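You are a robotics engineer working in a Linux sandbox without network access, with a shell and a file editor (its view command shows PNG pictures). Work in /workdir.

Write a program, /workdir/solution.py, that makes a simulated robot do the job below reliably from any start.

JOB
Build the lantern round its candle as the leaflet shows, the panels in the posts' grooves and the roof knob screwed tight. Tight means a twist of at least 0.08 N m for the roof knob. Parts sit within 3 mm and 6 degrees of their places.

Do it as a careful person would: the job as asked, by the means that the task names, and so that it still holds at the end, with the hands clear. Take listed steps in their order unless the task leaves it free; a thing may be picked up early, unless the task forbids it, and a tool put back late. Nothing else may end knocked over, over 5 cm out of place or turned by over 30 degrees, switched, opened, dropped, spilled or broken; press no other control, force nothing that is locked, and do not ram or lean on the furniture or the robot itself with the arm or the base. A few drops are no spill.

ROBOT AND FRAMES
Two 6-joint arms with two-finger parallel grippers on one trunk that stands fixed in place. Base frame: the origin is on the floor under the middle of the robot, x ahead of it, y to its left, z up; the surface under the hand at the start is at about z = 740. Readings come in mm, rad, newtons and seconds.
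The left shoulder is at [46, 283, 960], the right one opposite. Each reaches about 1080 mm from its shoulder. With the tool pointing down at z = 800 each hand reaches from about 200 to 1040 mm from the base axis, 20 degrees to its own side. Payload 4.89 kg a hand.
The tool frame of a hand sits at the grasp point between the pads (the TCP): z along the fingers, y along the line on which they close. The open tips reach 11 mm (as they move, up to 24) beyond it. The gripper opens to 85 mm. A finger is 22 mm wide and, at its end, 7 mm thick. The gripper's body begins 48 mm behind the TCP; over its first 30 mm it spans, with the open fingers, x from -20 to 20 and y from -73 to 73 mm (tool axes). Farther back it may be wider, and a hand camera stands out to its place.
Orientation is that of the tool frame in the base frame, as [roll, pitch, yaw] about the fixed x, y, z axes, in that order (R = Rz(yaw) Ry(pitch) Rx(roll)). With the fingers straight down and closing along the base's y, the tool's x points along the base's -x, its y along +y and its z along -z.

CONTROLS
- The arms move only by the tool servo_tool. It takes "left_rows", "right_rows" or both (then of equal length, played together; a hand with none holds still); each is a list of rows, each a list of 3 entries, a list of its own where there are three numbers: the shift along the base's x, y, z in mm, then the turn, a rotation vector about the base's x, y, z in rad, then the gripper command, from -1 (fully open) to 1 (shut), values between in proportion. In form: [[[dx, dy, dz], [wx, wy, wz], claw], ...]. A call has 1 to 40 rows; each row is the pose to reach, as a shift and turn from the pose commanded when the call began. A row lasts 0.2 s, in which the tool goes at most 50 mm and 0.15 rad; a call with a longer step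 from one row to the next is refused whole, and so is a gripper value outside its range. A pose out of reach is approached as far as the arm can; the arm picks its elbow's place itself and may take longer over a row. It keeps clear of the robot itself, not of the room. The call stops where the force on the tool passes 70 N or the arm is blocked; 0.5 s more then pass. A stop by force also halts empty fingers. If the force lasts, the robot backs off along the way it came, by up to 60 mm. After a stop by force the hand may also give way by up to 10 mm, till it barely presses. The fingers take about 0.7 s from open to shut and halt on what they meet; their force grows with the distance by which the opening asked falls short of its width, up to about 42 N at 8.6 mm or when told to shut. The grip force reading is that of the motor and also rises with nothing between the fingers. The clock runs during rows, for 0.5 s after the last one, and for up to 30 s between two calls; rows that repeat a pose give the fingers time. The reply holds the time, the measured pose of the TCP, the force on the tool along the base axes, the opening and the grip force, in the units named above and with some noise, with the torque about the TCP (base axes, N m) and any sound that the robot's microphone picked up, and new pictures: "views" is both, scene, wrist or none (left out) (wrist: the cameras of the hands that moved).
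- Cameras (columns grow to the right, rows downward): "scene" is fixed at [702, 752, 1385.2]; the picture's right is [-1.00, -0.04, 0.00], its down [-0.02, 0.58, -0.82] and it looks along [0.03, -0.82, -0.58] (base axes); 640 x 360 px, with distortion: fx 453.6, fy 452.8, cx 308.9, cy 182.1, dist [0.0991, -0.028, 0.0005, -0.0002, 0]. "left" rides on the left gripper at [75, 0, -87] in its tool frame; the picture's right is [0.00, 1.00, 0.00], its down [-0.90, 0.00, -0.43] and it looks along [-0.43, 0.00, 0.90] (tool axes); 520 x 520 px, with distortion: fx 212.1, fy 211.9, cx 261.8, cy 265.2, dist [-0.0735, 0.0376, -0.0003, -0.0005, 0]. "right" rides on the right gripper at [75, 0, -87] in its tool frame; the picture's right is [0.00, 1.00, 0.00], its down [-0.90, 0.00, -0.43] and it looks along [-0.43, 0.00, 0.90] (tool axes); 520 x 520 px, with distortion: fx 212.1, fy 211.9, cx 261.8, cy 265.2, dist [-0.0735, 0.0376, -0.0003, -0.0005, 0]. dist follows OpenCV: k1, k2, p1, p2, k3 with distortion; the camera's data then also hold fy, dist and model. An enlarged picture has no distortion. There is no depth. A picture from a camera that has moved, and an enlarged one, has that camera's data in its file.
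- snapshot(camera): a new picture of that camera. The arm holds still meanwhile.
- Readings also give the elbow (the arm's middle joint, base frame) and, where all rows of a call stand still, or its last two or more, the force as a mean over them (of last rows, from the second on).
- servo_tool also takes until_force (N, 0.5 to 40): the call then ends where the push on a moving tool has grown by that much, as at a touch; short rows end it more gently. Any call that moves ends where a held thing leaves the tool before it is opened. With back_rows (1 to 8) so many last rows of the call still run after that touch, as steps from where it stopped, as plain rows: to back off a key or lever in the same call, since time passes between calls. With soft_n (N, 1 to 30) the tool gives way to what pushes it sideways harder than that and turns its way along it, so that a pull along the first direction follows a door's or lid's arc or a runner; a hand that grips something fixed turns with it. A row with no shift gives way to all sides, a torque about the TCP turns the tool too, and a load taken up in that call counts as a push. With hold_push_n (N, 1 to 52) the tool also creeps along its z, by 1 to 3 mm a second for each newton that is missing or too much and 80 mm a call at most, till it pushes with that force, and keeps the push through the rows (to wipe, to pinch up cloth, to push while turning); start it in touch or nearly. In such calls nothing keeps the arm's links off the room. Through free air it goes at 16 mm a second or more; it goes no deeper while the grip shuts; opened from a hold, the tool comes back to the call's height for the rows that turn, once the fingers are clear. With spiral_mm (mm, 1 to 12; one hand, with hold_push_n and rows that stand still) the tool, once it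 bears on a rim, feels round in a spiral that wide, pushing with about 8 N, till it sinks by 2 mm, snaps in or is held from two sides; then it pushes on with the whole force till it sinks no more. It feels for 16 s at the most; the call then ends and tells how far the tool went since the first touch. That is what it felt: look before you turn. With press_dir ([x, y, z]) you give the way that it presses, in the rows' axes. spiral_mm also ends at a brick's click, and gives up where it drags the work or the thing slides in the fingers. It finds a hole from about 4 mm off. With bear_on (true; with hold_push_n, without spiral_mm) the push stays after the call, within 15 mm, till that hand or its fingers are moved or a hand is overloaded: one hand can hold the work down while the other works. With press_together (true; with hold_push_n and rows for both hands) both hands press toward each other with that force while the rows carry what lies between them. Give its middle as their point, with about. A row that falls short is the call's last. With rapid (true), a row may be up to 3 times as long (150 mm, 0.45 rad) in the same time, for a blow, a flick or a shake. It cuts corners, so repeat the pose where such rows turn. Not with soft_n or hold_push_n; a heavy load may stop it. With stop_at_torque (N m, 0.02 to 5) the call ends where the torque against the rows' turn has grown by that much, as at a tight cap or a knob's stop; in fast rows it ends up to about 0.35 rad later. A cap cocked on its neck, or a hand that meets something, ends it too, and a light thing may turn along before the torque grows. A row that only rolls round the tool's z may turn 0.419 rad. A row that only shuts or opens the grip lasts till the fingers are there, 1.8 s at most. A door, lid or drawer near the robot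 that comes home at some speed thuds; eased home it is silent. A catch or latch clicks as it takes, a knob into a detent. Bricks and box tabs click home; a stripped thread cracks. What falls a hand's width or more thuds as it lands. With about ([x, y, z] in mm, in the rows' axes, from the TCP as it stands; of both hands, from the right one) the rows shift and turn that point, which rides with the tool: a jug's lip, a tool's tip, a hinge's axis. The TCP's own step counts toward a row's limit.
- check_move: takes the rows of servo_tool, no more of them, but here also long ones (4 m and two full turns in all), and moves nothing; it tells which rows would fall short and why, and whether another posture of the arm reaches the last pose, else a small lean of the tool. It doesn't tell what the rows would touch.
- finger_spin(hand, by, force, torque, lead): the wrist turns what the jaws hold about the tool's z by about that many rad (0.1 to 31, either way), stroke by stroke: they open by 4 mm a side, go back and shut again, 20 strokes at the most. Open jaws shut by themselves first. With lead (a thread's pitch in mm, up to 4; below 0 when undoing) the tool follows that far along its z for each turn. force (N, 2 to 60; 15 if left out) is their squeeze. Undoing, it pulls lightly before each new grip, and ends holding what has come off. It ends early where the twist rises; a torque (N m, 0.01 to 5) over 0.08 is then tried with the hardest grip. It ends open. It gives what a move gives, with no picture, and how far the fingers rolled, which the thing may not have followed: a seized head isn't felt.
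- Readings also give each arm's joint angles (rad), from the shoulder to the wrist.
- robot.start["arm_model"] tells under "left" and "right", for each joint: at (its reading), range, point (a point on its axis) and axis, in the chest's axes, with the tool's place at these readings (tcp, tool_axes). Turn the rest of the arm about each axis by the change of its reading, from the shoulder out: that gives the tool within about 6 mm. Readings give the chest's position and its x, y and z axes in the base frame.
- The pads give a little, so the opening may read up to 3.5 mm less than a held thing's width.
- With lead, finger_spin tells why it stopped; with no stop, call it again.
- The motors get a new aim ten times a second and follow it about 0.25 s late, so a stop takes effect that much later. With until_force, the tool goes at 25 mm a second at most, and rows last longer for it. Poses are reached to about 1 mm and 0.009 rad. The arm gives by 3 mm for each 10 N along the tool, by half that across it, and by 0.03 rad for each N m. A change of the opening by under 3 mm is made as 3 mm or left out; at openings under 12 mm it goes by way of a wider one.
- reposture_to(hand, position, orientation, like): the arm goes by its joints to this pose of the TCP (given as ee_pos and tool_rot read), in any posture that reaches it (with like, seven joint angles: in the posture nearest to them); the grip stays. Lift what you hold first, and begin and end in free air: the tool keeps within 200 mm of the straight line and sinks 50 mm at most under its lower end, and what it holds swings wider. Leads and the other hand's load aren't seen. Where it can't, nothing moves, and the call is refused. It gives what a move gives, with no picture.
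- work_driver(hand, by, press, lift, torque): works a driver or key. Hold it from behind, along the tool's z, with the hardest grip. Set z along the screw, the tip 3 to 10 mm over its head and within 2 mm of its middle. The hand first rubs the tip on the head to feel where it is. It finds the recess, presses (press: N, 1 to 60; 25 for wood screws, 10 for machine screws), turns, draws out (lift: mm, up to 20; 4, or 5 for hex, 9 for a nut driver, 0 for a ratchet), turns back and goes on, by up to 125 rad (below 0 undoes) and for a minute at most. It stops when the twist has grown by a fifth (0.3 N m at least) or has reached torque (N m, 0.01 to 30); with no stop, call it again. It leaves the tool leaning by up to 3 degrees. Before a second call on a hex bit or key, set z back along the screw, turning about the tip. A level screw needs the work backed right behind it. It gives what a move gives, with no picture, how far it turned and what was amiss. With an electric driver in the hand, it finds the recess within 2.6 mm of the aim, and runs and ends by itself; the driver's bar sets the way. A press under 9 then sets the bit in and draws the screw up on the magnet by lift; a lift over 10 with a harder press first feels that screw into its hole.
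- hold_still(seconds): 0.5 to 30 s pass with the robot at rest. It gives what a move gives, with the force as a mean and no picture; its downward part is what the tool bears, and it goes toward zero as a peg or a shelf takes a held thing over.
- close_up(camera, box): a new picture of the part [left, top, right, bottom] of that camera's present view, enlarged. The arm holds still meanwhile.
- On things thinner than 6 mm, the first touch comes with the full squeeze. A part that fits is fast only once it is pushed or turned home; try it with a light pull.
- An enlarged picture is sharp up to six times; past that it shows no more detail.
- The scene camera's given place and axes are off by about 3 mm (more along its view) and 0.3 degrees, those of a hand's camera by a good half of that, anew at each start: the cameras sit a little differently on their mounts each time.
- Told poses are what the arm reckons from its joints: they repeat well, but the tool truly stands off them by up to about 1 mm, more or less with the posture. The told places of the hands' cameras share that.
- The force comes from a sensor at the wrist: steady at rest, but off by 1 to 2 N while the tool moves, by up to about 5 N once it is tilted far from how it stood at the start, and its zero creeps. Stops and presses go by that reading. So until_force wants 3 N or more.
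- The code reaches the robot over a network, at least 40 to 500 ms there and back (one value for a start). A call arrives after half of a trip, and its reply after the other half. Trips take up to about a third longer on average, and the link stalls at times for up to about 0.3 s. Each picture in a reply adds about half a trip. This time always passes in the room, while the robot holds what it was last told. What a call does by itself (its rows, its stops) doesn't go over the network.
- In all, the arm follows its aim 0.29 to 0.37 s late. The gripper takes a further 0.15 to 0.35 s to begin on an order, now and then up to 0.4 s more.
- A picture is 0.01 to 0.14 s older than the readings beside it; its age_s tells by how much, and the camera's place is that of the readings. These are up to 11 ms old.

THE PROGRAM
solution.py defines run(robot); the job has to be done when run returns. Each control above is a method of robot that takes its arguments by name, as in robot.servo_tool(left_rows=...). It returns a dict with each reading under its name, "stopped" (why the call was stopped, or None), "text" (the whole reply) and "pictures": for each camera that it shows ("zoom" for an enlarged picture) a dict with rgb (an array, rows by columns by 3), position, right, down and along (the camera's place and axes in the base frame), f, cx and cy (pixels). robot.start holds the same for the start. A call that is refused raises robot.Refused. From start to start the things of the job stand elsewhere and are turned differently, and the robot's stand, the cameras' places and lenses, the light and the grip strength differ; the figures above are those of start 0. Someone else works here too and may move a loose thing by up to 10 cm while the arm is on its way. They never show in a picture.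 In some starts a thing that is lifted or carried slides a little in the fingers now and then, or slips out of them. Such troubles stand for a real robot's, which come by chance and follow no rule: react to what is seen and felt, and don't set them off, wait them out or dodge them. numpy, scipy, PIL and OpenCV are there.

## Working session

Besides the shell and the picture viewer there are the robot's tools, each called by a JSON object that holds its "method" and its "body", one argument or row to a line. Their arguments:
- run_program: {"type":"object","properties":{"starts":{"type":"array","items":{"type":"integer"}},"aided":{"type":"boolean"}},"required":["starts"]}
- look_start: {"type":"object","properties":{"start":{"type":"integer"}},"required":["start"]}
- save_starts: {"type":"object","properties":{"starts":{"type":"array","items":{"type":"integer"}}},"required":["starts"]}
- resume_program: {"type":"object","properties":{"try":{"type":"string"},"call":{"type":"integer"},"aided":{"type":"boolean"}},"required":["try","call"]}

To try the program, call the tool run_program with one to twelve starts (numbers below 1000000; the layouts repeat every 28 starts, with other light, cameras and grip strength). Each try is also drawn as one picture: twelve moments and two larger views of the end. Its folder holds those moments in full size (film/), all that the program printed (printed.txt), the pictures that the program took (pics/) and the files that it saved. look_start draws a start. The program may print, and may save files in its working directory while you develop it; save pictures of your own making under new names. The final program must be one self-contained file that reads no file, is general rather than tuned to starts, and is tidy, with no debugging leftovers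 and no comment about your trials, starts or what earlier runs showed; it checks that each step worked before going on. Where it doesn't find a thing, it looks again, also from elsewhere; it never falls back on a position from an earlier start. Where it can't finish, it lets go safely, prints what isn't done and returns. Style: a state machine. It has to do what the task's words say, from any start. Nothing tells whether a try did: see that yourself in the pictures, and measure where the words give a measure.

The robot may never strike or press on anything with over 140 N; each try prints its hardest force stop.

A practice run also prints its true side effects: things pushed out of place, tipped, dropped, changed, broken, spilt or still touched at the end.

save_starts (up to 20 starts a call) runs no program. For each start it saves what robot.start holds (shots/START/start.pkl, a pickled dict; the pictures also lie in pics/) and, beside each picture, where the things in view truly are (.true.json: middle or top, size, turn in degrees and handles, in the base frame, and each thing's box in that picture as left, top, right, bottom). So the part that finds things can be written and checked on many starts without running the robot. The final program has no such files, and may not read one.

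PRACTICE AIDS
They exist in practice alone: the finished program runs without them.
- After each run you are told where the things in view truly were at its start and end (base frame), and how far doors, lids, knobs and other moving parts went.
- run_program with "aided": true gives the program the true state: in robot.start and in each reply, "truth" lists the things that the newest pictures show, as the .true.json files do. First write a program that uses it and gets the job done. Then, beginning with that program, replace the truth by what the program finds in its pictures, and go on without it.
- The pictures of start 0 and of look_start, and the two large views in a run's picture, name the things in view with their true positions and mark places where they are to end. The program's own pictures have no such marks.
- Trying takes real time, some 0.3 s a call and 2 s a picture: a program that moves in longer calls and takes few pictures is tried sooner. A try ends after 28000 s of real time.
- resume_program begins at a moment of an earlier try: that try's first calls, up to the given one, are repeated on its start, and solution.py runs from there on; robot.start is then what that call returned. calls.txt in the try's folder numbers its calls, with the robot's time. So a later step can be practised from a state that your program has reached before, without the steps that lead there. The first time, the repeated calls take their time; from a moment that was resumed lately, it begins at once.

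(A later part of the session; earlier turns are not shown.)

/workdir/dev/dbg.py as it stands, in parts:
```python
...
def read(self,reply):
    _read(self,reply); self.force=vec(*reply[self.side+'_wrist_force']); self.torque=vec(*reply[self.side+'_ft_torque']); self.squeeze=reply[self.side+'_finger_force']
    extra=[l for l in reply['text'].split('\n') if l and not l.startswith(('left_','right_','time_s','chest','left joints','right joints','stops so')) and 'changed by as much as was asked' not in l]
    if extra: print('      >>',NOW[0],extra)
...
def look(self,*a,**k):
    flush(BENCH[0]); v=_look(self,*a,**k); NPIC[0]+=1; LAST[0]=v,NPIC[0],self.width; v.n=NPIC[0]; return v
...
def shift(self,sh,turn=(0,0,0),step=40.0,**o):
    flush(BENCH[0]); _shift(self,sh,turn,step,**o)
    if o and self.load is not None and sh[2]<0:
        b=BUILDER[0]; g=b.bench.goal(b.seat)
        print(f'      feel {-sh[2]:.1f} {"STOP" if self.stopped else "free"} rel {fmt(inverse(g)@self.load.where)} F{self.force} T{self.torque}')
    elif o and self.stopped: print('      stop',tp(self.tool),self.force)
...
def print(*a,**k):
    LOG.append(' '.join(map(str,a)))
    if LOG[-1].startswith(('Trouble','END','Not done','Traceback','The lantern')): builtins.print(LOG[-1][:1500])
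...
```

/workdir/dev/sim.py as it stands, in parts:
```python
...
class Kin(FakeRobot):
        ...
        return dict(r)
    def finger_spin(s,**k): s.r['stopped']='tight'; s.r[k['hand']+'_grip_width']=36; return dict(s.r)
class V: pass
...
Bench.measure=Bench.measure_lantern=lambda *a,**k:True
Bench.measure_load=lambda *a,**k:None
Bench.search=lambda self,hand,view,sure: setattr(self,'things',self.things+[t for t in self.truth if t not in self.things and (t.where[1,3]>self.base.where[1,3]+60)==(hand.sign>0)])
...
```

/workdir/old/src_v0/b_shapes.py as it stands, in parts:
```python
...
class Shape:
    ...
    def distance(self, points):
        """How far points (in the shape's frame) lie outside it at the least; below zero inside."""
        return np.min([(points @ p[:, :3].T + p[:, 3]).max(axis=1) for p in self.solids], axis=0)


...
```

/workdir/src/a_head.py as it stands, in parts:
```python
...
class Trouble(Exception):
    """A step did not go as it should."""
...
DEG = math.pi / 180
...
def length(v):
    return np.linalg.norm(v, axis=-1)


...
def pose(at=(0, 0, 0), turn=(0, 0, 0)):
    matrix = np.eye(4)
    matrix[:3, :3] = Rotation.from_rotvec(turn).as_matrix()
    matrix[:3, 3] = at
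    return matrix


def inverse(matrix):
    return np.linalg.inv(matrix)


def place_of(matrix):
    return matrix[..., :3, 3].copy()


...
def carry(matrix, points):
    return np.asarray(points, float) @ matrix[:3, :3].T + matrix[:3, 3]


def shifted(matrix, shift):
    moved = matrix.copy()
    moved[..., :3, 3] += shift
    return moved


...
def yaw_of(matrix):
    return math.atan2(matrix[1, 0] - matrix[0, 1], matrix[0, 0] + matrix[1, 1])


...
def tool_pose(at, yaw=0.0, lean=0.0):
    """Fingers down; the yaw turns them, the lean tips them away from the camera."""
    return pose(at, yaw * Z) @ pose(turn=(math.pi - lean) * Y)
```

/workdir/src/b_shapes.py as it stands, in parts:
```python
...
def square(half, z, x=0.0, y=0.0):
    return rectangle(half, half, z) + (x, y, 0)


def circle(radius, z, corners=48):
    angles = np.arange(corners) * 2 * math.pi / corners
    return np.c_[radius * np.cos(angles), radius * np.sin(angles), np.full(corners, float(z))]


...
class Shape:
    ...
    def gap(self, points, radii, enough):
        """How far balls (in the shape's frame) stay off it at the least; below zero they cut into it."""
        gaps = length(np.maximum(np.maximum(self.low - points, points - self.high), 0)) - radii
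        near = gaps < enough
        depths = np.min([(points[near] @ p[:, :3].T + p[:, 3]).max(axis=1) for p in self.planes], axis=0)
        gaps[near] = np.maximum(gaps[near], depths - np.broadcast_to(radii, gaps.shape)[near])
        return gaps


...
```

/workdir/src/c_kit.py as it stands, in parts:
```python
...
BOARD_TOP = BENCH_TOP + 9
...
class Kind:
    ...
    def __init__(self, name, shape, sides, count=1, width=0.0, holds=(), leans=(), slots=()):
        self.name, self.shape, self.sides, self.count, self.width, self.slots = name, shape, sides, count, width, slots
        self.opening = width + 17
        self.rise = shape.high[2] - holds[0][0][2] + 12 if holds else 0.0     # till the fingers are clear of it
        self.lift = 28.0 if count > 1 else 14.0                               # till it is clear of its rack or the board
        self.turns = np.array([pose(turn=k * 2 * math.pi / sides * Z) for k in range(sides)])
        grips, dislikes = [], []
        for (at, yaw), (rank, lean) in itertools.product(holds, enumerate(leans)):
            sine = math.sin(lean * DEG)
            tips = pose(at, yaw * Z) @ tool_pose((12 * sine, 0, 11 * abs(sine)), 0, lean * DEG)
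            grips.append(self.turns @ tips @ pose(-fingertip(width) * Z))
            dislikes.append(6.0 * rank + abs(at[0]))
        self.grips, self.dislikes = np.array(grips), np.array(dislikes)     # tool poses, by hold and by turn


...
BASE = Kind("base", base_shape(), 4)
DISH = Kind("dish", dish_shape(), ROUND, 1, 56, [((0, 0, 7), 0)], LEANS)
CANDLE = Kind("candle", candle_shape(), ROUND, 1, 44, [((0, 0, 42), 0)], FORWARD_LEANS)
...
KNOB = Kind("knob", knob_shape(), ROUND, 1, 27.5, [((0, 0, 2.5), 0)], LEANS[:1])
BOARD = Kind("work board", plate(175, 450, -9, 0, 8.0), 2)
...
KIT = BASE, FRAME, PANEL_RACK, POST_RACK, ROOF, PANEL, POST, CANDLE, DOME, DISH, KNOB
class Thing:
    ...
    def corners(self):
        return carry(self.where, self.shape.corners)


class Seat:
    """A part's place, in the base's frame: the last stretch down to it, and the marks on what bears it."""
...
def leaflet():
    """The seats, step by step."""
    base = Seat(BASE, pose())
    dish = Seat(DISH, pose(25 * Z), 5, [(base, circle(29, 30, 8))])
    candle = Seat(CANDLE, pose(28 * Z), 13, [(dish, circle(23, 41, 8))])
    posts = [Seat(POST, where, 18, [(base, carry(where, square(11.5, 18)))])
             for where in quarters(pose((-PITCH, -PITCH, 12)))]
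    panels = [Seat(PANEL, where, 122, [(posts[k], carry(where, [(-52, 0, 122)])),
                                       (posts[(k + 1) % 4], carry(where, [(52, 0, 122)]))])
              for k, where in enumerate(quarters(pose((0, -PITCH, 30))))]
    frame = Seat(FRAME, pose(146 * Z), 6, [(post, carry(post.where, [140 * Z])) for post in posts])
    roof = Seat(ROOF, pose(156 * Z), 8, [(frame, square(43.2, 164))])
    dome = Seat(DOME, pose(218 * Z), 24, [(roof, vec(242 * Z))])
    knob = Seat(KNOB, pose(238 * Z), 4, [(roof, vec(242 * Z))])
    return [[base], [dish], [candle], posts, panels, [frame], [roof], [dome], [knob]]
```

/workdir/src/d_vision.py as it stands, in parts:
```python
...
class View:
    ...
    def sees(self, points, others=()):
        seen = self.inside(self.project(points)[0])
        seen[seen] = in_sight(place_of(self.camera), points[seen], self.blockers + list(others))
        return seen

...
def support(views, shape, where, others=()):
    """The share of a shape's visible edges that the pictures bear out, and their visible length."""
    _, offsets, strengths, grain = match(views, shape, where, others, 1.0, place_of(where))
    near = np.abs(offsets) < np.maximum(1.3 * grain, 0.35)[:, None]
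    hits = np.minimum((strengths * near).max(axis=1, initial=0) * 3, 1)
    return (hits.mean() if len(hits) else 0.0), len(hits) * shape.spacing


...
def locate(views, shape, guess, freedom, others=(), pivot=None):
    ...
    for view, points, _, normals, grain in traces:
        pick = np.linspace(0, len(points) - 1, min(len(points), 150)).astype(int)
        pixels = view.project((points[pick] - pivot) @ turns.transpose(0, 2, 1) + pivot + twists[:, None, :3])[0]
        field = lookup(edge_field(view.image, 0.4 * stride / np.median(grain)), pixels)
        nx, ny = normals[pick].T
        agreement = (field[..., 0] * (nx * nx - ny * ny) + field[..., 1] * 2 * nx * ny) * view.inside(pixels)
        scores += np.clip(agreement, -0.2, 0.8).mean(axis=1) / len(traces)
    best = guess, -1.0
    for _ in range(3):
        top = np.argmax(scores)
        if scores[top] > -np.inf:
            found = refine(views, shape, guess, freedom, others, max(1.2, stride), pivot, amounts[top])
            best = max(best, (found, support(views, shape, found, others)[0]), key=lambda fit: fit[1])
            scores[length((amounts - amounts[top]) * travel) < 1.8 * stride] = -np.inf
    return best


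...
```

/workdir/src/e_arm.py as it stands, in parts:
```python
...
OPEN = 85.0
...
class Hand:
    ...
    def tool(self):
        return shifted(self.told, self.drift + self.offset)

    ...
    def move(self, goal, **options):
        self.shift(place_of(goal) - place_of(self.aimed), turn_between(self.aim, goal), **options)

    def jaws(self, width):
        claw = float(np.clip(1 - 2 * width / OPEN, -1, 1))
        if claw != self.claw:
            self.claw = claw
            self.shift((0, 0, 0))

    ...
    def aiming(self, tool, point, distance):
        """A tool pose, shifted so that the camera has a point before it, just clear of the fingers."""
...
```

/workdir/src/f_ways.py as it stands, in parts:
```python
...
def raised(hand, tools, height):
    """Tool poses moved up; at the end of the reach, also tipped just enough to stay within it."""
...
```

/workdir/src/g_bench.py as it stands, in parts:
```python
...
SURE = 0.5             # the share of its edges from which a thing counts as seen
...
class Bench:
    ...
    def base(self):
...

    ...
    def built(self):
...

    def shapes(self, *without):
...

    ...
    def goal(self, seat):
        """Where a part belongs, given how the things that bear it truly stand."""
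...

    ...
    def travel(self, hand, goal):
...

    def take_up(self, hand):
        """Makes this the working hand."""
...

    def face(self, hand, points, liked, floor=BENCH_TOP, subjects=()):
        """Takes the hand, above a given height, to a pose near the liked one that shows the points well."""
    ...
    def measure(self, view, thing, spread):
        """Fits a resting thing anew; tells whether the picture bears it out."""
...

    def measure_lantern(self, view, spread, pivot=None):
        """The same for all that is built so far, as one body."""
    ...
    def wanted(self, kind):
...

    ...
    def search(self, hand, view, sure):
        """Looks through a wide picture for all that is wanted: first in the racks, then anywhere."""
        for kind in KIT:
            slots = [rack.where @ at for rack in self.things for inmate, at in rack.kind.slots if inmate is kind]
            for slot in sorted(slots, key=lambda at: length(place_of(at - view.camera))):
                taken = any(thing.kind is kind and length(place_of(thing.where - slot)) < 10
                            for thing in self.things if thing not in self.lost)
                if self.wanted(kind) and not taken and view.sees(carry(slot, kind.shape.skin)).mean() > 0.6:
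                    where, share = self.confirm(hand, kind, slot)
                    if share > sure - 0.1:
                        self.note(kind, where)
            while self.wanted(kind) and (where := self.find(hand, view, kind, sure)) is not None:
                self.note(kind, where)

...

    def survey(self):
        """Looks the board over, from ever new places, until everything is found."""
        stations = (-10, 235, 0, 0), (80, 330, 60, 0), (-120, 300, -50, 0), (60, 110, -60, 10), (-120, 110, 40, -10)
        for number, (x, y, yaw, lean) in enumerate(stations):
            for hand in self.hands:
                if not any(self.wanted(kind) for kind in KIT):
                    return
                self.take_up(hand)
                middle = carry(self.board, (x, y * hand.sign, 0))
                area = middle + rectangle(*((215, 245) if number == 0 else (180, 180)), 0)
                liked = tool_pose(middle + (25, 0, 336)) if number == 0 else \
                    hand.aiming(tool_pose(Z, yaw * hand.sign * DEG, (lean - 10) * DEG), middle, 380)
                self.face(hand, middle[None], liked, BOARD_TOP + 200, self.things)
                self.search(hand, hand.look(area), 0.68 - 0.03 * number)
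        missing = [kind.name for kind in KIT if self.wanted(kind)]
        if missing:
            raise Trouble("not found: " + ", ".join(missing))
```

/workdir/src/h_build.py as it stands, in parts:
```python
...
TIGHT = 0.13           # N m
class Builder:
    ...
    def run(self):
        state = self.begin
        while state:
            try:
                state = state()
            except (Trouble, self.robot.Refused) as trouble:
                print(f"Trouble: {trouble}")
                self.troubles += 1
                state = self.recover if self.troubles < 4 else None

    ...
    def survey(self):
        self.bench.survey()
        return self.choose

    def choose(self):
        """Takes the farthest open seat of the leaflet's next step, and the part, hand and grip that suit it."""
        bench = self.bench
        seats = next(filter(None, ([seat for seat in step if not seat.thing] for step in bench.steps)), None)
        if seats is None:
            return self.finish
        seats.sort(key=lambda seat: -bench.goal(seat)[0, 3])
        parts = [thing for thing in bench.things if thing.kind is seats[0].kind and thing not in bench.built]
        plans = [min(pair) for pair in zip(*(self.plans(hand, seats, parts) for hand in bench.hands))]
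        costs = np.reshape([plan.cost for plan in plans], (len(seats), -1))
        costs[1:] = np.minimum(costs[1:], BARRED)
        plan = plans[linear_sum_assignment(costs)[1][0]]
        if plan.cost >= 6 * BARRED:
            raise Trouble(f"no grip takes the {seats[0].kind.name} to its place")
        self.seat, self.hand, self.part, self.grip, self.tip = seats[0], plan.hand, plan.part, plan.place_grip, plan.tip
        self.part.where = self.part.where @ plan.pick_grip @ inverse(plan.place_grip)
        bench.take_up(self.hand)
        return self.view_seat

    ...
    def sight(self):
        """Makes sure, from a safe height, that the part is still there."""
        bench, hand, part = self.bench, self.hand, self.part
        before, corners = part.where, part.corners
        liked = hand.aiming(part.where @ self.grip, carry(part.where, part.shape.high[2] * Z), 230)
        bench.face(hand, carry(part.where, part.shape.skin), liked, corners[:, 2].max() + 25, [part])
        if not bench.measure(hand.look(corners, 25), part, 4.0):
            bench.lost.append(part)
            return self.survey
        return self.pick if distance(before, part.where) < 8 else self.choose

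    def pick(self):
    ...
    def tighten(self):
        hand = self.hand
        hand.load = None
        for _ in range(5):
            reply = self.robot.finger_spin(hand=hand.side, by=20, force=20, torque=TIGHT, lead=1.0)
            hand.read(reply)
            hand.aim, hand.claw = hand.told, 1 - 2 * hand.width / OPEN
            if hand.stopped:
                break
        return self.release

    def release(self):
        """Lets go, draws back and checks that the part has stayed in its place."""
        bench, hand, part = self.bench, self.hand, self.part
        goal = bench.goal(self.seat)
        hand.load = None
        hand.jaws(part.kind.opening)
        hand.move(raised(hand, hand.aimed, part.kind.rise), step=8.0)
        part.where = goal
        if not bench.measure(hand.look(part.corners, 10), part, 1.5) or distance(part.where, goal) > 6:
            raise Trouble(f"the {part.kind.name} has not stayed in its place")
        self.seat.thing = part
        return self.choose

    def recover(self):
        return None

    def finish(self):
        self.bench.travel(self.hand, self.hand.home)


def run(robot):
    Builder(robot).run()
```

```bash
cd /workdir; python3 - <<'E'
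import re
def sub(f,a,b,n=1):
    s=open(f).read(); assert s.count(a)>=1,(f,a); open(f,'w').write(s.replace(a,b) if n==0 else s.replace(a,b,n))
sub('src/b_shapes.py','''        gaps = length(np.maximum(np.maximum(self.low - points, points - self.high), 0)) - radii
        near = gaps < enough
        depths = np.min([(points[near] @ p[:, :3].T + p[:, 3]).max(axis=1) for p in self.planes], axis=0)
        gaps[near] = np.maximum(gaps[near], depths - np.broadcast_to(radii, gaps.shape)[near])
        return gaps
''','''        gaps = length(np.maximum(np.maximum(self.low - points, points - self.high), 0))
        near = gaps - radii < enough
        depths = np.min([(points[near] @ p[:, :3].T + p[:, 3]).max(axis=1) for p in self.planes], axis=0)
        gaps[near] = np.where(gaps[near] > 0, np.maximum(gaps[near], depths), depths)
        return gaps - radii
''')
sub('src/c_kit.py','''    dish = Seat(DISH, pose(25 * Z), 5, [(base, circle(29, 30, 8))])
    candle = Seat(CANDLE, pose(28 * Z), 13, [(dish, circle(23, 41, 8))])''','''    dish = Seat(DISH, pose(24 * Z), 6, [(base, circle(29, 30, 8))])
    candle = Seat(CANDLE, pose(28 * Z), 12, [(dish, circle(23, 40, 8))])''')
s=open('src/g_bench.py').read()
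i=s.index('    def survey(self):')
s=s[:i]+'''    def stations(self):
        """Places to look from, each with its hand: over what was lost, over the board's halves, then slantwise."""
        for thing in [thing for thing in self.lost if thing.kind.holds or thing is self.base]:
            if thing in self.lost:
                x, y, _ = place_of(inverse(self.board) @ thing.where)
                yield self.hands[int(y < 60)], (np.clip(x, -60, 30), y), 170, None
        for hand in self.hands:
            yield hand, (-10, 235 * hand.sign), 230, None
        for (x, y, yaw, lean), hand in itertools.product(
                ((80, 330, 60, -10), (-120, 300, -50, -10), (60, 110, -60, 0), (-120, 110, 40, -20)), self.hands):
            yield hand, (x, y * hand.sign), 180, tool_pose(Z, yaw * hand.sign * DEG, lean * DEG)

    def survey(self):
        """Looks the board over, from ever new places, until everything is found."""
        for number, (hand, (x, y), half, slant) in enumerate(self.stations()):
            if not any(self.wanted(kind) for kind in KIT):
                return
            hand = next((holder for holder in self.hands if holder.load), hand)
            self.take_up(hand)
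            middle = carry(self.board, (x, y, 0))
            liked = tool_pose(middle + (25, 0, 336)) if slant is None else hand.aiming(slant, middle, 380)
            self.face(hand, middle[None], liked, BOARD_TOP + 200, self.things)
            self.search(hand, hand.look(middle + square(half, 0)), 0.68 - 0.012 * number)

    def check(self, hand, *without):
        """Takes a wide picture; a loose thing that should show in it but does not counts as lost."""
        view = hand.look(carry(hand.tool @ hand.mount, square(1000, 100)))
        for thing in self.things:
            if thing.kind is not BOARD and thing not in (*self.built[1:], *self.lost, *without):
                others = self.shapes(thing, *self.built * (thing is self.base))
                if view.sees(carry(thing.where, thing.shape.skin + Z), others).mean() > 0.55:
                    if support([view], thing.shape, thing.where, self.shapes(thing))[0] < SURE:
                        closer = hand.look(thing.corners, 12)
                        if not (self.measure_lantern(closer, 3.0) if thing is self.base else self.measure(closer, thing, 3.0)):
                            self.lost.append(thing)
'''
s=s.replace('''            slots = [rack.where @ at for rack in self.things for inmate, at in rack.kind.slots if inmate is kind]
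''','''            slots = [rack.where @ at for rack in self.things for inmate, at in rack.kind.slots if inmate is kind]
            slots += [thing.where for thing in self.lost if thing.kind is kind and thing.where[2, 3] < BOARD_TOP + 6]
''')
open('src/g_bench.py','w').write(s)
sub('src/c_kit.py','''        self.opening = width + 17
''','''        self.holds, self.opening = holds, width + 17
''')
s=open('src/h_build.py').read()
s=s.replace('''        parts = [thing for thing in bench.things if thing.kind is seats[0].kind and thing not in bench.built]
''','''        parts = [thing for thing in bench.things if thing.kind is seats[0].kind and thing not in bench.built + bench.lost]
        if len(parts) < len(seats) or bench.base in bench.lost:
            raise Trouble(f"the {(BASE if bench.base in bench.lost else seats[0].kind).name} is not to be found")
''')
s=s.replace('''        self.bench.survey()
        return self.choose
''','''        self.bench.survey()
        return self.bring if self.hand and self.hand.load else self.choose
''')
s=s.replace('''        if not bench.measure(hand.look(corners, 25), part, 4.0):
            bench.lost.append(part)
            return self.survey
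        return self.pick if distance(before, part.where) < 8 else self.choose
''','''        missed = len(bench.lost)
        if not bench.measure(hand.look(corners, 25), part, 4.0):
            bench.lost.append(part)
        bench.check(hand, part)
        if len(bench.lost) > missed:
            return self.survey
        return self.pick if distance(before, part.where) < 8 else self.choose
''')
s=s.replace('''    def recover(self):
        return None
''','''    def recover(self):
        """Draws the hand back, and looks anew for the lantern and for a part that is no longer held."""
        bench, hand, part = self.bench, self.hand, self.part
        if hand is None:
            return None
        if hand.load and hand.width < part.kind.width - 5:
            hand.load = None
        if not hand.load:
            hand.jaws(part.kind.opening)
            if part not in bench.built + bench.lost:
                bench.lost.append(part)
                part.where = shifted(part.where, (BOARD_TOP - part.where[2, 3]) * Z)
        top = max(thing.corners[:, 2].max() for thing in bench.built) + 5
        low = part.corners[:, 2].min() if hand.load else hand.tool[2, 3] - 25
        hand.move(raised(hand, hand.aimed, np.clip(top - low, 10, 140)), step=10.0, until_force=20.0)
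        if bench.base not in bench.lost:
            bench.lost.append(bench.base)
        return self.survey
''')
s=s.replace('self.troubles < 4','self.troubles < 6')
s=s.replace('''        goal = bench.goal(self.seat)
        hand.load = None
        hand.jaws(part.kind.opening)
''','''        goal = shifted(bench.goal(self.seat), -6 * Z * (part.kind is KNOB))
        hand.load = None
        hand.jaws(part.kind.opening)
''')
s=s.replace('''        for _ in range(5):
            reply = self.robot.finger_spin(hand=hand.side, by=20, force=20, torque=TIGHT, lead=1.0)
            hand.read(reply)
            hand.aim, hand.claw = hand.told, 1 - 2 * hand.width / OPEN
            if hand.stopped:
''','''        for _ in range(3):
            reply = self.robot.finger_spin(hand=hand.side, by=20, force=20, torque=TIGHT, lead=1.0)
            hand.read(reply)
            print(reply["text"])
            hand.aim, hand.claw = hand.told, 1 - 2 * hand.width / OPEN
            hand.look(self.part.corners, 40)
            if hand.stopped:
''')
s=s.replace('''    def finish(self):
        self.bench.travel(self.hand, self.hand.home)''','''    def finish(self):
        self.hand.shift(30 * Z)
        self.bench.travel(self.hand, self.hand.home)''')
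open('src/h_build.py','w').write(s)
E
cat > dev/stop_survey.py <<'E'
def STOP_AT(self,name):
    if name=='choose':
        b=place_of(self.bench.base.where)
        builtins.print('base',b.round(1),'|','; '.join(f'{t.kind.name[:7]} {(place_of(t.where)-b*(1,1,0)).round().astype(int)} {yaw_of(t.where)/DEG:.0f}' for t in self.bench.things[2:]))
        return True
E
dev/build.sh dbg.py; cd dev; timeout 300 python3 - <<'E'
s=open('sim.py').read()
s=s.replace("Bench.measure_load=lambda *a,**k:None","Bench.measure_load=Bench.check=lambda *a,**k:None").replace("def finger_spin(s,**k): s.r['stopped']='tight';","def finger_spin(s,**k): s.r['text']=''; s.r['stopped']='tight';")
open('sim.py','w').write(s)
E
python3 sim.py 0 3 5
```

```text
0 7s calls 266 pics 105 dish:r6/151 cand:r0/140 post:r1/37 post:l0/45 post:l0/25 post:l0/35 pane:l1/63 pane:l1/29 pane:l1/73 pane:l0/89 top :l8/109 roof:r0/127 dome:r7/102 knob:r10/69

3 6s calls 268 pics 105 dish:r6/42 cand:r0/80 post:l1/28 post:l1/38 post:l0/23 post:l0/86 pane:l1/36 pane:l1/72 pane:l1/45 pane:l10/2 top :l8/91 roof:r0/62 dome:r7/56 knob:r10/6

5 7s calls 265 pics 105 dish:r6/31 cand:r0/100 post:l1/38 post:l0/84 post:l0/43 post:l0/67 pane:l0/50 pane:l0/65 pane:l0/119 pane:l0/101 top :l8/156 roof:l0/76 dome:r7/71 knob:r10/23
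```

{"method": "run_program", "body": {
  "starts": [0,29,30,32,33]
}}

```text
start 0: the program ran to its end; ended at 338 s after 232 calls; force stops 0; side effects: lantern candle is still touched; picture: runs/016_start0/film.png
truly, at the start (base frame, mm): candle dish middle [868.0, -291.0, 757.0], turned -163.0 degrees; pillar candle middle [884.0, -463.0, 787.0], turned 74.0 degrees; corner post middle [852.0, 163.0, 823.0], turned -90.0 degrees; crossed panel middle [770.0, 300.0, 810.0], turned -90.0 degrees; corner post middle [852.0, 97.0, 823.0], turned -180.0 degrees; crossed panel middle [820.0, 300.0, 810.0], turned -90.0 degrees; corner post middle [918.0, 163.0, 823.0], turned 0.0 degrees; crossed panel middle [870.0, 300.0, 810.0], turned -90.0 degrees; corner post middle [918.0, 97.0, 823.0], turned -90.0 degrees; crossed panel middle [920.0, 300.0, 810.0], turned -90.0 degrees; top frame middle [718.0, 127.0, 758.0], turned -90.0 degrees; lantern roof middle [725.0, -255.0, 792.0], turned -90.0 degrees; cupola dome middle [925.0, -370.0, 756.0], turned -168.0 degrees; roof knob middle [818.0, -466.0, 762.0], turned -101.0 degrees; lantern work board middle [785.0, -65.0, 754.0], turned -90.0 degrees; lantern base middle [775.0, -65.0, 764.0], turned -90.0 degrees
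truly, at the end (base frame, mm): candle dish middle [788.0, -65.0, 781.0], turned -167.0 degrees; pillar candle middle [787.0, -65.0, 817.0], turned 78.0 degrees; corner post middle [852.0, 163.0, 823.0], turned -90.0 degrees; crossed panel middle [770.0, 300.0, 810.0], turned -90.0 degrees; corner post middle [852.0, 97.0, 823.0], turned -180.0 degrees; crossed panel middle [820.0, 300.0, 810.0], turned -90.0 degrees; corner post middle [918.0, 163.0, 823.0], turned 0.0 degrees; crossed panel middle [870.0, 300.0, 810.0], turned -90.0 degrees; corner post middle [918.0, 97.0, 823.0], turned -90.0 degrees; crossed panel middle [920.0, 300.0, 810.0], turned -90.0 degrees; top frame middle [718.0, 127.0, 758.0], turned -90.0 degrees; lantern roof middle [725.0, -255.0, 792.0], turned -90.0 degrees; cupola dome middle [925.0, -370.0, 756.0], turned -168.0 degrees; lantern base middle [787.0, -65.0, 764.0], turned -90.0 degrees; lantern work board middle [785.0, -65.0, 754.0], turned -90.0 degrees; lantern leaflet middle [1113.0, -154.0, 873.0], turned -98.0 degrees
Trouble: the candle does not come down on its seat
Trouble: the candle does not come down on its seat
Trouble: the candle does not come down on its seat
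Trouble: the candle does not come down on its seat
Trouble: the candle does not come down on its seat
Trouble: the candle does not come down on its seat
END 232 calls 89 pics t338 r504 built 2

start 29: the program ran to its end; ended at 317 s after 233 calls; force stops 0; side effects: lantern candle is still touched; picture: runs/016_start29/film.png
truly, at the start (base frame, mm): candle dish middle [880.0, -215.0, 757.0], turned -90.0 degrees; pillar candle middle [923.0, -325.0, 787.0], turned 5.0 degrees; corner post middle [852.0, 163.0, 823.0], turned -90.0 degrees; crossed panel middle [770.0, 300.0, 810.0], turned -90.0 degrees; corner post middle [852.0, 97.0, 823.0], turned -180.0 degrees; crossed panel middle [820.0, 300.0, 810.0], turned -90.0 degrees; corner post middle [918.0, 163.0, 823.0], turned 0.0 degrees; crossed panel middle [870.0, 300.0, 810.0], turned -90.0 degrees; corner post middle [918.0, 97.0, 823.0], turned -90.0 degrees; crossed panel middle [920.0, 300.0, 810.0], turned -90.0 degrees; top frame middle [718.0, 127.0, 758.0], turned -90.0 degrees; lantern roof middle [725.0, -255.0, 792.0], turned -90.0 degrees; cupola dome middle [701.0, -400.0, 756.0], turned 73.0 degrees; roof knob middle [773.0, -462.0, 762.0], turned 72.0 degrees; lantern base middle [775.0, -65.0, 764.0], turned -90.0 degrees; lantern work board middle [785.0, -65.0, 754.0], turned -90.0 degrees
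truly, at the end (base frame, mm): candle dish middle [783.0, -66.0, 781.0], turned -87.0 degrees; pillar candle middle [782.0, -66.0, 818.0], turned 8.0 degrees; corner post middle [852.0, 163.0, 823.0], turned -90.0 degrees; crossed panel middle [770.0, 300.0, 810.0], turned -90.0 degrees; corner post middle [852.0, 97.0, 823.0], turned -180.0 degrees; crossed panel middle [820.0, 300.0, 810.0], turned -90.0 degrees; corner post middle [918.0, 163.0, 823.0], turned 0.0 degrees; crossed panel middle [870.0, 300.0, 810.0], turned -90.0 degrees; corner post middle [918.0, 97.0, 823.0], turned -90.0 degrees; crossed panel middle [920.0, 300.0, 810.0], turned -90.0 degrees; top frame middle [718.0, 127.0, 758.0], turned -90.0 degrees; lantern roof middle [725.0, -255.0, 792.0], turned -90.0 degrees; lantern base middle [783.0, -65.0, 764.0], turned -90.0 degrees; lantern work board middle [785.0, -65.0, 754.0], turned -90.0 degrees; lantern leaflet middle [1108.0, -45.0, 873.0], turned -84.0 degrees
Trouble: the candle does not come down on its seat
Trouble: the candle does not come down on its seat
Trouble: the candle does not come down on its seat
Trouble: the candle does not come down on its seat
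Trouble: the candle does not come down on its seat
Trouble: the candle does not come down on its seat
END 233 calls 94 pics t317 r492 built 2

start 30: the program ran to its end; ended at 313 s after 231 calls; force stops 0; side effects: lantern candle is still touched; picture: runs/016_start30/film.png
truly, at the start (base frame, mm): candle dish middle [891.0, -262.0, 757.0], turned -164.0 degrees; pillar candle middle [914.0, -359.0, 787.0], turned 176.0 degrees; corner post middle [852.0, 163.0, 823.0], turned -90.0 degrees; crossed panel middle [770.0, 300.0, 810.0], turned -90.0 degrees; corner post middle [852.0, 97.0, 823.0], turned -180.0 degrees; crossed panel middle [820.0, 300.0, 810.0], turned -90.0 degrees; corner post middle [918.0, 163.0, 823.0], turned 0.0 degrees; crossed panel middle [870.0, 300.0, 810.0], turned -90.0 degrees; corner post middle [918.0, 97.0, 823.0], turned -90.0 degrees; crossed panel middle [920.0, 300.0, 810.0], turned -90.0 degrees; top frame middle [718.0, 127.0, 758.0], turned -90.0 degrees; lantern roof middle [725.0, -255.0, 792.0], turned -90.0 degrees; cupola dome middle [935.0, -440.0, 756.0], turned 40.0 degrees; roof knob middle [746.0, -444.0, 762.0], turned -65.0 degrees; lantern base middle [775.0, -65.0, 764.0], turned -90.0 degrees; lantern work board middle [785.0, -65.0, 754.0], turned -90.0 degrees
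truly, at the end (base frame, mm): candle dish middle [776.0, -65.0, 781.0], turned -143.0 degrees; pillar candle middle [777.0, -65.0, 817.0], turned 174.0 degrees; corner post middle [852.0, 163.0, 823.0], turned -90.0 degrees; crossed panel middle [770.0, 300.0, 810.0], turned -90.0 degrees; corner post middle [852.0, 97.0, 823.0], turned 180.0 degrees; crossed panel middle [820.0, 300.0, 810.0], turned -90.0 degrees; corner post middle [918.0, 163.0, 823.0], turned 0.0 degrees; crossed panel middle [870.0, 300.0, 810.0], turned -90.0 degrees; corner post middle [918.0, 97.0, 823.0], turned -90.0 degrees; crossed panel middle [920.0, 300.0, 810.0], turned -90.0 degrees; top frame middle [718.0, 127.0, 758.0], turned -90.0 degrees; lantern roof middle [725.0, -255.0, 792.0], turned -90.0 degrees; cupola dome middle [935.0, -440.0, 756.0], turned 40.0 degrees; lantern base middle [776.0, -65.0, 764.0], turned -90.0 degrees; lantern work board middle [785.0, -65.0, 754.0], turned -90.0 degrees; lantern leaflet middle [1112.0, 16.0, 873.0], turned -83.0 degrees
Trouble: the candle does not come down on its seat
Trouble: the candle does not come down on its seat
Trouble: the candle does not come down on its seat
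Trouble: the candle does not come down on its seat
Trouble: the candle does not come down on its seat
Trouble: the candle does not come down on its seat
END 231 calls 92 pics t313 r457 built 2

start 32: the program ran to its end; ended at 320 s after 228 calls; force stops 0; side effects: lantern candle is still touched; picture: runs/016_start32/film.png
truly, at the start (base frame, mm): candle dish middle [880.0, -215.0, 757.0], turned -90.0 degrees; pillar candle middle [902.0, -314.0, 787.0], turned -179.0 degrees; corner post middle [852.0, 163.0, 823.0], turned -90.0 degrees; crossed panel middle [770.0, 300.0, 810.0], turned -90.0 degrees; corner post middle [852.0, 97.0, 823.0], turned -180.0 degrees; crossed panel middle [820.0, 300.0, 810.0], turned -90.0 degrees; corner post middle [918.0, 163.0, 823.0], turned 0.0 degrees; crossed panel middle [870.0, 300.0, 810.0], turned -90.0 degrees; corner post middle [918.0, 97.0, 823.0], turned -90.0 degrees; crossed panel middle [920.0, 300.0, 810.0], turned -90.0 degrees; top frame middle [718.0, 127.0, 758.0], turned -90.0 degrees; lantern roof middle [725.0, -255.0, 792.0], turned -90.0 degrees; cupola dome middle [900.0, -427.0, 756.0], turned -70.0 degrees; roof knob middle [728.0, -364.0, 762.0], turned -83.0 degrees; lantern base middle [775.0, -65.0, 764.0], turned -90.0 degrees; lantern work board middle [785.0, -65.0, 754.0], turned -90.0 degrees
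truly, at the end (base frame, mm): candle dish middle [776.0, -64.0, 781.0], turned -70.0 degrees; pillar candle middle [777.0, -64.0, 817.0], turned -179.0 degrees; corner post middle [852.0, 163.0, 823.0], turned -90.0 degrees; crossed panel middle [770.0, 300.0, 810.0], turned -90.0 degrees; corner post middle [852.0, 97.0, 823.0], turned -180.0 degrees; crossed panel middle [820.0, 300.0, 810.0], turned -90.0 degrees; corner post middle [918.0, 163.0, 823.0], turned 0.0 degrees; crossed panel middle [870.0, 300.0, 810.0], turned -90.0 degrees; corner post middle [918.0, 97.0, 823.0], turned -90.0 degrees; crossed panel middle [920.0, 300.0, 810.0], turned -90.0 degrees; top frame middle [718.0, 127.0, 758.0], turned -90.0 degrees; lantern roof middle [725.0, -255.0, 792.0], turned -90.0 degrees; cupola dome middle [900.0, -427.0, 756.0], turned -70.0 degrees; roof knob middle [728.0, -364.0, 762.0], turned -83.0 degrees; lantern base middle [775.0, -65.0, 764.0], turned -90.0 degrees; lantern work board middle [785.0, -65.0, 754.0], turned -90.0 degrees
Trouble: the candle does not come down on its seat
Trouble: the candle does not come down on its seat
Trouble: the candle does not come down on its seat
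Trouble: the candle does not come down on its seat
Trouble: the candle does not come down on its seat
Trouble: the candle does not come down on its seat
END 228 calls 95 pics t320 r432 built 2

start 33: the program ran to its end; ended at 675 s after 427 calls; force stops 0; side effects: lantern side3 is still touched; picture: runs/016_start33/film.png
truly, at the start (base frame, mm): candle dish middle [975.0, -311.0, 754.0], turned 62.0 degrees; pillar candle middle [718.0, -319.0, 787.0], turned 11.0 degrees; corner post middle [852.0, 263.0, 823.0], turned -90.0 degrees; crossed panel middle [770.0, 400.0, 810.0], turned -90.0 degrees; corner post middle [852.0, 197.0, 823.0], turned 180.0 degrees; crossed panel middle [820.0, 400.0, 810.0], turned -90.0 degrees; corner post middle [918.0, 263.0, 823.0], turned 0.0 degrees; crossed panel middle [870.0, 400.0, 810.0], turned -90.0 degrees; corner post middle [918.0, 197.0, 823.0], turned -90.0 degrees; crossed panel middle [920.0, 400.0, 810.0], turned -90.0 degrees; top frame middle [718.0, 227.0, 758.0], turned -90.0 degrees; lantern roof middle [725.0, -155.0, 792.0], turned -90.0 degrees; cupola dome middle [841.0, -217.0, 756.0], turned -5.0 degrees; roof knob middle [755.0, -379.0, 762.0], turned -136.0 degrees; lantern base middle [775.0, 35.0, 764.0], turned -90.0 degrees; lantern work board middle [785.0, 35.0, 754.0], turned -90.0 degrees
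truly, at the end (base frame, mm): candle dish middle [778.0, 50.0, 781.0], turned 65.0 degrees; pillar candle middle [778.0, 50.0, 816.0], turned 94.0 degrees; corner post middle [832.0, 175.0, 790.0], turned -178.0 degrees; crossed panel middle [770.0, 400.0, 810.0], turned -90.0 degrees; corner post middle [773.0, -38.0, 789.0], turned -88.0 degrees; crossed panel middle [820.0, 400.0, 810.0], turned -90.0 degrees; corner post middle [721.0, -11.0, 831.0], turned 2.0 degrees; crossed panel middle [870.0, 400.0, 810.0], turned -90.0 degrees; corner post middle [717.0, 105.0, 831.0], turned -87.0 degrees; crossed panel middle [835.0, 62.0, 850.0], turned 92.0 degrees; top frame middle [718.0, 227.0, 758.0], turned -90.0 degrees; lantern roof middle [725.0, -155.0, 792.0], turned -90.0 degrees; cupola dome middle [841.0, -217.0, 756.0], turned -5.0 degrees; roof knob middle [755.0, -379.0, 762.0], turned -136.0 degrees; lantern base middle [777.0, 49.0, 764.0], turned -88.0 degrees; lantern work board middle [785.0, 35.0, 754.0], turned -90.0 degrees
Trouble: the candle does not come down on its seat
Trouble: the post does not come down on its seat
Trouble: the panel does not come down on its seat
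Trouble: the panel does not come down on its seat
Trouble: the panel does not come down on its seat
Trouble: the panel does not come down on its seat
END 427 calls 148 pics t674 r977 built 7
```

```bash
cd /workdir; f=runs/016_start29/log.txt; n=$(grep -n "==== candle" $f | head -1 | cut -d: -f1); tail -n +$n $f | head -48 | cut -c1-150; echo; f=runs/016_start33/log.txt;  n=$(grep -n "==== post" $f | head -1 | cut -d: -f1); tail -n +$n $f | grep -v "^    v" | head -90| cut -c1-150
```

```text
==================== candle right [ 920.8 -325.3  814.5] yaw -0 lean 10 -> [774.  -64.6 842.5] yaw 0 lean 10
[76 t125 r194] view_seat
    v044 lantern 0.78 n3 d[ 0.06 -0.35  0.  ] r[ 0.   0.  -0.3] at [774.94 -64.71 749.  ] y-0.1 t[0. 0.]
    v044 dish 0.76 n2 d[-0.28  0.35 -0.  ] r[0. 0. 0.] at [775.5  -64.59 773.  ] y-0.1 t[0. 0.]
[79 t129 r197] sight
    v045 candle 0.85 n2 d[ 0.24  0.18 -0.  ] r[0. 0. 0.] at [ 922.81 -325.11  749.  ] y0.0 t[-0.  0.]
[82 t132 r201] pick
    v047 candle 0.87 n2 d[ 0.23  0.13 -0.  ] r[0. 0. 0.] at [ 923.04 -324.98  749.  ] y0.0 t[-0.  0.]
    v048 candle 0.90 n6 d[-0.31 -0.12  0.31] r[-0.1 -0.7 -0.1] at [ 923.19 -325.36  762.79] y-0.1 t[-0.7  0.1]
[90 t145 r212] bring
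    v049 candle 0.88 n6 d[-0.41  0.01  0.13] r[-0.1 -0.6 -0.1] at [776.23 -64.48 804.  ] y-0.1 t[-0.8  0.1]
    v049 candle 0.88 n6 d[-0.51  0.01  0.21] r[-0.1 -0.7 -0.2] at [776.21 -64.48 804.08] y-0.3 t[-0.9  0.1]
    v049 lantern 0.93 n3 d[-0.36 -0.04  0.  ] r[0. 0. 0.] at [774.58 -64.75 749.  ] y-0.0 t[0. 0.]
[93 t149 r216] enter
    v050 candle 0.86 n3 d[-0.13  0.02  0.08] r[0. 0. 0.] at [775.37 -64.34 792.24] y-0.1 t[-0.2 -0. ]
    v050 candle 0.97 n6 d[ 1.33  0.1  -4.22] r[-0.1  3.8  0.1] at [773.27 -64.38 788.15] y-0.1 t[3.7 0.1]
    v050 lantern 0.81 n3 d[0.24 0.25 0.  ] r[0. 0. 0.] at [774.82 -64.5  749.  ] y-0.0 t[0. 0.]
      feel 7.0 free rel [-0.16 -0.11  7.81] y0.3 t[0.2 0. ] F[-0.9 -0.1 -0.5] T[ 0.03 -0.12  0.01]
[99 t157 r224] lower
      feel 10.8 STOP rel [-0.46 -0.11  4.01] y0.3 t[0.2 0. ] F[-1.1  0.5 -1.6] T[-0.05 -0.13 -0.02]
    v051 candle 0.97 n3 d[ 0.07  0.01 -0.04] r[0. 0. 0.] at [775.01 -64.79 781.65] y0.3 t[0.1 0.1]
    v051 lantern 0.88 n3 d[ 0.49 -0.44  0.  ] r[0. 0. 0.] at [775.31 -64.94 749.  ] y-0.0 t[0. 0.]
      feel 9.2 STOP rel [-0.49  0.09  5.21] y0.2 t[0.2 0.2] F[-1.3  0.3  0.5] T[-0.07 -0.11 -0.03]
    v052 candle 0.96 n3 d[ 0.01  0.01 -0.01] r[0. 0. 0.] at [775.58 -64.82 781.97] y0.3 t[0.1 0.1]
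    v052 lantern 0.88 n3 d[ 0.08 -0.02  0.  ] r[ 0.  0. -0.] at [775.39 -64.96 749.  ] y-0.1 t[0. 0.]
      feel 8.9 STOP rel [-0.51  0.09  5.18] y0.3 t[0.2 0. ] F[-1.5  0.5  0.4] T[-0.05 -0.14 -0.02]
    v053 candle 0.98 n3 d[-0.01 -0.   -0.  ] r[0. 0. 0.] at [775.59 -64.66 781.98] y0.3 t[0.1 0.1]
    v053 lantern 0.89 n3 d[-0.01  0.13  0.  ] r[ 0.  0. -0.] at [775.38 -64.82 749.  ] y-0.1 t[0. 0.]
      feel 9.1 STOP rel [-0.22  0.14  4.99] y0.3 t[-0.1  0. ] F[-2.1  0.   0.9] T[-0.03 -0.09 -0.02]
    v054 candle 0.98 n3 d[ 0.03  0.01 -0.01] r[0. 0. 0.] at [775.79 -64.63 782.04] y0.2 t[-0.2  0.1]
    v054 lantern 0.89 n3 d[0.07 0.01 0.  ] r[ 0.  0. -0.] at [775.46 -64.81 749.  ] y-0.1 t[0. 0.]
Trouble: the candle does not come down on its seat
[111 t170 r248] recover
[112 t172 r249] survey
    v056 base 0.94 n3 d[-0.58 -0.48  0.  ] r[0.  0.  0.1] at [774.88 -65.29 749.  ] y0.1 t[0. 0.]
[115 t175 r254] bring
    v057 candle 0.75 n6 d[1.39 0.02 1.12] r[ 0.2 -0.5 -0.1] at [777.15 -65.3  805.08] y0.0 t[-0.7 -0.1]
    v057 candle 0.91 n6 d[-1.82 -0.15  2.35] r[ 0.3 -3.5 -0.2] at [776.95 -65.43 806.44] y-0.0 t[-3.7 -0.1]
    v057 lantern 0.93 n3 d[0.11 0.29 0.  ] r[ 0.  0. -0.] at [774.99 -65.   749.  ] y0.0 t[0. 0.]
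[117 t178 r257] enter
    v058 candle 0.94 n3 d[-0.09 -0.01  0.09] r[0. 0. 0.] at [775.69 -65.27 792.48] y-0.0 t[0.1 0.1]
    v058 lantern 0.83 n3 d[0.26 0.23 0.  ] r[0. 0. 0.] at [775.25 -64.77 749.  ] y0.0 t[0. 0.]
      feel 7.0 free rel [0.23 0.26 7.85] y-0.2 t[0.1 0.1] F[-0.1  0.1 -1. ] T[-0.01 -0.02  0.  ]
[122 t185 r262] lower
      feel 10.8 STOP rel [0.29 0.36 1.95] y-0.2 t[0.  0.1] F[0.  0.5 1. ] T[-0.05 -0.08  0.  ]
    v059 candle 0.81 n3 d[-0.11 -0.   -0.01] r[0. 0. 0.] at [776.18 -64.23 779.  ] y-0.0 t[-0.   0.1]
    v059 candle 0.94 n6 d[ 0.7  -0.06 -2.37] r[0.1 2.2 0. ] at [774.87 -64.23 776.74] y-0.0 t[2.2 0. ]
    v059 lantern 0.91 n3 d[0.12 0.03 0.  ] r[0. 0. 0.] at [775.36 -64.74 749.  ] y0.0 t[0. 0.]

==================== post left [849.4 264.6 892.6] yaw -0 lean 10 -> [833.2  95.9 900.6] yaw -90 lean 10
[134 t210 r287] view_seat
[136 t215 r290] sight
[139 t220 r294] pick
[147 t232 r302] bring
[150 t238 r313] enter
      feel 7.0 free rel [-0.12  0.03 13.83] y-0.0 t[0.1 0.3] F[-0.6 -0.8 -0.7] T[ 0.   -0.08  0.02]
[154 t243 r323] lower
      feel 8.8 free rel [ 0.18 -0.03  5.23] y-0.0 t[0.1 0.2] F[-0.4 -1.1 -0.3] T[-0.08 -0.05  0.01]
      feel 8.2 STOP rel [ 0.28  0.23 -0.27] y-0.0 t[0.1 0.3] F[-0.2 -0.5  0.2] T[ 0.01 -0.07  0.03]
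[156 t247 r332] release
[159 t251 r337] choose
==================== post left [849.2 198.5 892.6] yaw -0 lean 10 -> [832.3 -19.7 900.6] yaw -90 lean 10
[159 t251 r337] view_seat
[162 t255 r340] sight
[165 t259 r344] pick
[173 t272 r353] bring
[176 t278 r360] enter
      feel 7.0 free rel [-0.85  0.43 14.02] y0.0 t[-0.  0.] F[-0.1 -0.9 -0.5] T[ 0.04 -0.04  0.02]
[181 t285 r369] lower
      feel 9.0 free rel [-0.67  0.23  5.21] y0.0 t[-0.1  0. ] F[-0.3 -0.7 -0.5] T[ 0.06 -0.05  0.03]
      feel 8.2 STOP rel [-0.57  0.73 -0.49] y0.0 t[-0.1  0. ] F[-0.4 -0.8 -0.3] T[ 0.04 -0.14  0.02]
[183 t289 r378] release
[186 t293 r383] choose
==================== post left [917.6 200.5 892.6] yaw -90 lean 10 -> [716.8  97.  900.6] yaw -90 lean 10
[186 t293 r383] view_seat
[189 t297 r387] sight
[192 t300 r391] pick
[200 t312 r403] bring
[203 t316 r409] enter
      feel 7.0 free rel [ 0.32  0.3  16.3 ] y-0.2 t[0.  0.2] F[-1.4 -1.   3. ] T[0.11 0.01 0.04]
      feel 7.0 STOP rel [ 0.29 -0.   16.4 ] y-0.0 t[0.  0.2] F[-0.7 -0.9  0. ] T[ 0.06 -0.06  0.02]
      feel 7.0 STOP rel [ 0.1   0.17 16.61] y0.1 t[0.  0.2] F[-0.8 -0.9  0.2] T[ 0.07 -0.02  0.02]
      feel 7.0 STOP rel [-0.17 -0.17 16.39] y0.2 t[0.  0.2] F[-1.  -0.9 -0.2] T[ 0.05 -0.1   0.03]
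      feel 7.0 free rel [-0.06 -0.17 14.31] y0.1 t[0.  0.1] F[-0.7 -0.9 -0.6] T[ 0.05 -0.1   0.04]
[223 t341 r451] lower
      feel 9.3 free rel [-0.14 -0.27  4.8 ] y0.0 t[0.2 0.1] F[-0.4 -0.8 -1.1] T[ 0.09 -0.05  0.01]
      feel 7.8 free rel [ 0.06 -0.07 -0.3 ] y0.0 t[0.2 0.1] F[-1.1 -0.8  3.5] T[0.13 0.   0.02]
      feel 2.6 free rel [ 0.23 -0.17 -0.37] y0.0 t[0.2 0.2] F[-2.  -1.   7.6] T[0.19 0.03 0.01]
      feel 2.6 free rel [ 0.16 -0.09 -0.43] y-0.1 t[0.2 0.2] F[-2.3 -0.2  9.7] T[0.14 0.09 0.01]
      feel 2.5 free rel [ 0.17 -0.22 -0.56] y-0.1 t[0.2 0.3] F[-3.2 -0.1 13.8] T[ 0.13  0.17 -0.01]
Trouble: the post does not come down on its seat
[236 t356 r481] recover
[237 t362 r493] survey
[240 t366 r501] bring
[242 t370 r507] enter
      feel 7.0 STOP rel [ 0.36 -0.07 16.23] y0.0 t[-0.2 -0. ] F[-0.7 -1.1 -0.3] T[ 0.09 -0.03  0.02]
      feel 7.0 STOP rel [ 0.46 -0.23 15.87] y0.2 t[-0.2 -0. ] F[-0.7 -0.9 -1.3] T[0.07 0.   0.02]
[250 t381 r518] lower
      feel 10.9 free rel [ 0.5  -0.23  5.47] y0.0 t[-0.3 -0. ] F[-0.6 -0.6 -0.7] T[ 0.04 -0.02  0.03]
      feel 8.5 STOP rel [ 0.7  -0.06 -0.43] y0.1 t[-0.3 -0.1] F[-0.3 -1.1  0. ] T[ 0.09 -0.02  0.05]
[252 t385 r524] release
[255 t389 r528] choose
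==================== post left [915.6 264.6 892.6] yaw -0 lean 10 -> [714.1 -21.8 900.6] yaw -0 lean 10
[255 t389 r528] view_seat
[259 t396 r533] sight
[263 t401 r540] pick
[271 t414 r555] bring
[274 t422 r566] enter
      feel 7.0 free rel [ 0.06 -0.39 13.73] y-0.0 t[ 0.1 -0.4] F[-0.1 -1.2 -0.6] T[ 0.13 -0.01  0.06]
[277 t426 r574] lower
      feel 8.7 free rel [ 0.26 -0.69  5.53] y-0.0 t[ 0.1 -0.4] F[ 0.  -0.9 -0.3] T[0.11 0.01 0.03]
      feel 8.5 STOP rel [ 0.06 -0.79  0.03] y-0.0 t[ 0.1 -0.4] F[-0.2 -1.1  0.4] T[ 0.12 -0.01  0.05]
[279 t430 r580] release
[282 t434 r584] choose
==================== panel left [920.  400.  873.8] yaw 90 lean 10 -> [832.5  38.6 899.8] yaw -90 lean 10
[282 t434 r585] view_seat
[285 t440 r592] sight
[289 t448 r603] pick
[297 t460 r616] bring
[300 t468 r627] enter
      feel 7.0 free rel [  1.87  -0.18 121.93] y0.1 t[-4.1  0.2] F[-0.5 -0.5 -0.3] T[ 0.04 -0.07  0.01]
      feel 7.0 free rel [ -1.88  -0.7  114.42] y0.1 t[-4.1  0.2] F[-0.3 -0.5 -0.5] T[ 0.07 -0.03  0.01]
[309 t481 r650] lower
      feel 107.7 free rel [-1.17 -0.22  5.86] y-0.1 t[0.5 0. ] F[ 0.1 -3.2 -0.7] T[-0.08 -0.09 -0.03]
      feel 8.9 STOP rel [-1.12 -0.08  2.95] y0.0 t[ 0.3 -0.1] F[-0.5 -1.8  0.1] T[-0.05 -0.14  0.03]
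      feel 6.8 STOP rel [-0.66 -0.31  2.89] y0.1 t[ 0.3 -0.1] F[ 0.  -1.9 -0.7] T[-0.09 -0.11  0.02]
      feel 6.9 STOP rel [-0.47 -0.24  2.87] y0.0 t[0.3 0. ] F[ 0.2 -1.1 -0.3] T[ 0.01 -0.04  0.  ]
      feel 7.1 free rel [-0.39 -0.43  2.93] y0.0 t[0.3 0.1] F[-0.7 -3.6  9.7] T[ 0.1  -0.06  0.05]
Trouble: the panel does not come down on its seat
[324 t506 r714] recover
[325 t512 r726] survey
[329 t516 r734] bring
[331 t521 r741] enter
      feel 7.0 free rel [  2.02   0.01 121.42] y0.4 t[-4.1  0.2] F[-0.5 -0.6 -0.6] T[ 0.07 -0.07  0.01]
      feel 7.0 free rel [ -1.68  -0.28 114.04] y0.4 t[-4.1  0.2] F[-0.2 -0.7 -0.8] T[ 0.08 -0.03  0.02]
[340 t534 r760] lower
      feel 108.5 free rel [-1.31 -0.37  4.83] y-0.1 t[0.6 0. ] F[-0.3 -3.5 -0.1] T[-0.26 -0.05  0.01]
      feel 7.8 STOP rel [-1.33 -0.77  2.73] y-0.1 t[0.6 0. ] F[-0.1 -1.8  0.4] T[-0.08 -0.11  0.01]
      feel 6.6 STOP rel [ 0.39 -0.31  3.63] y-0.0 t[-0.3  0. ] F[ 0.  -1.2  1.1] T[-0.12 -0.04  0.02]
```

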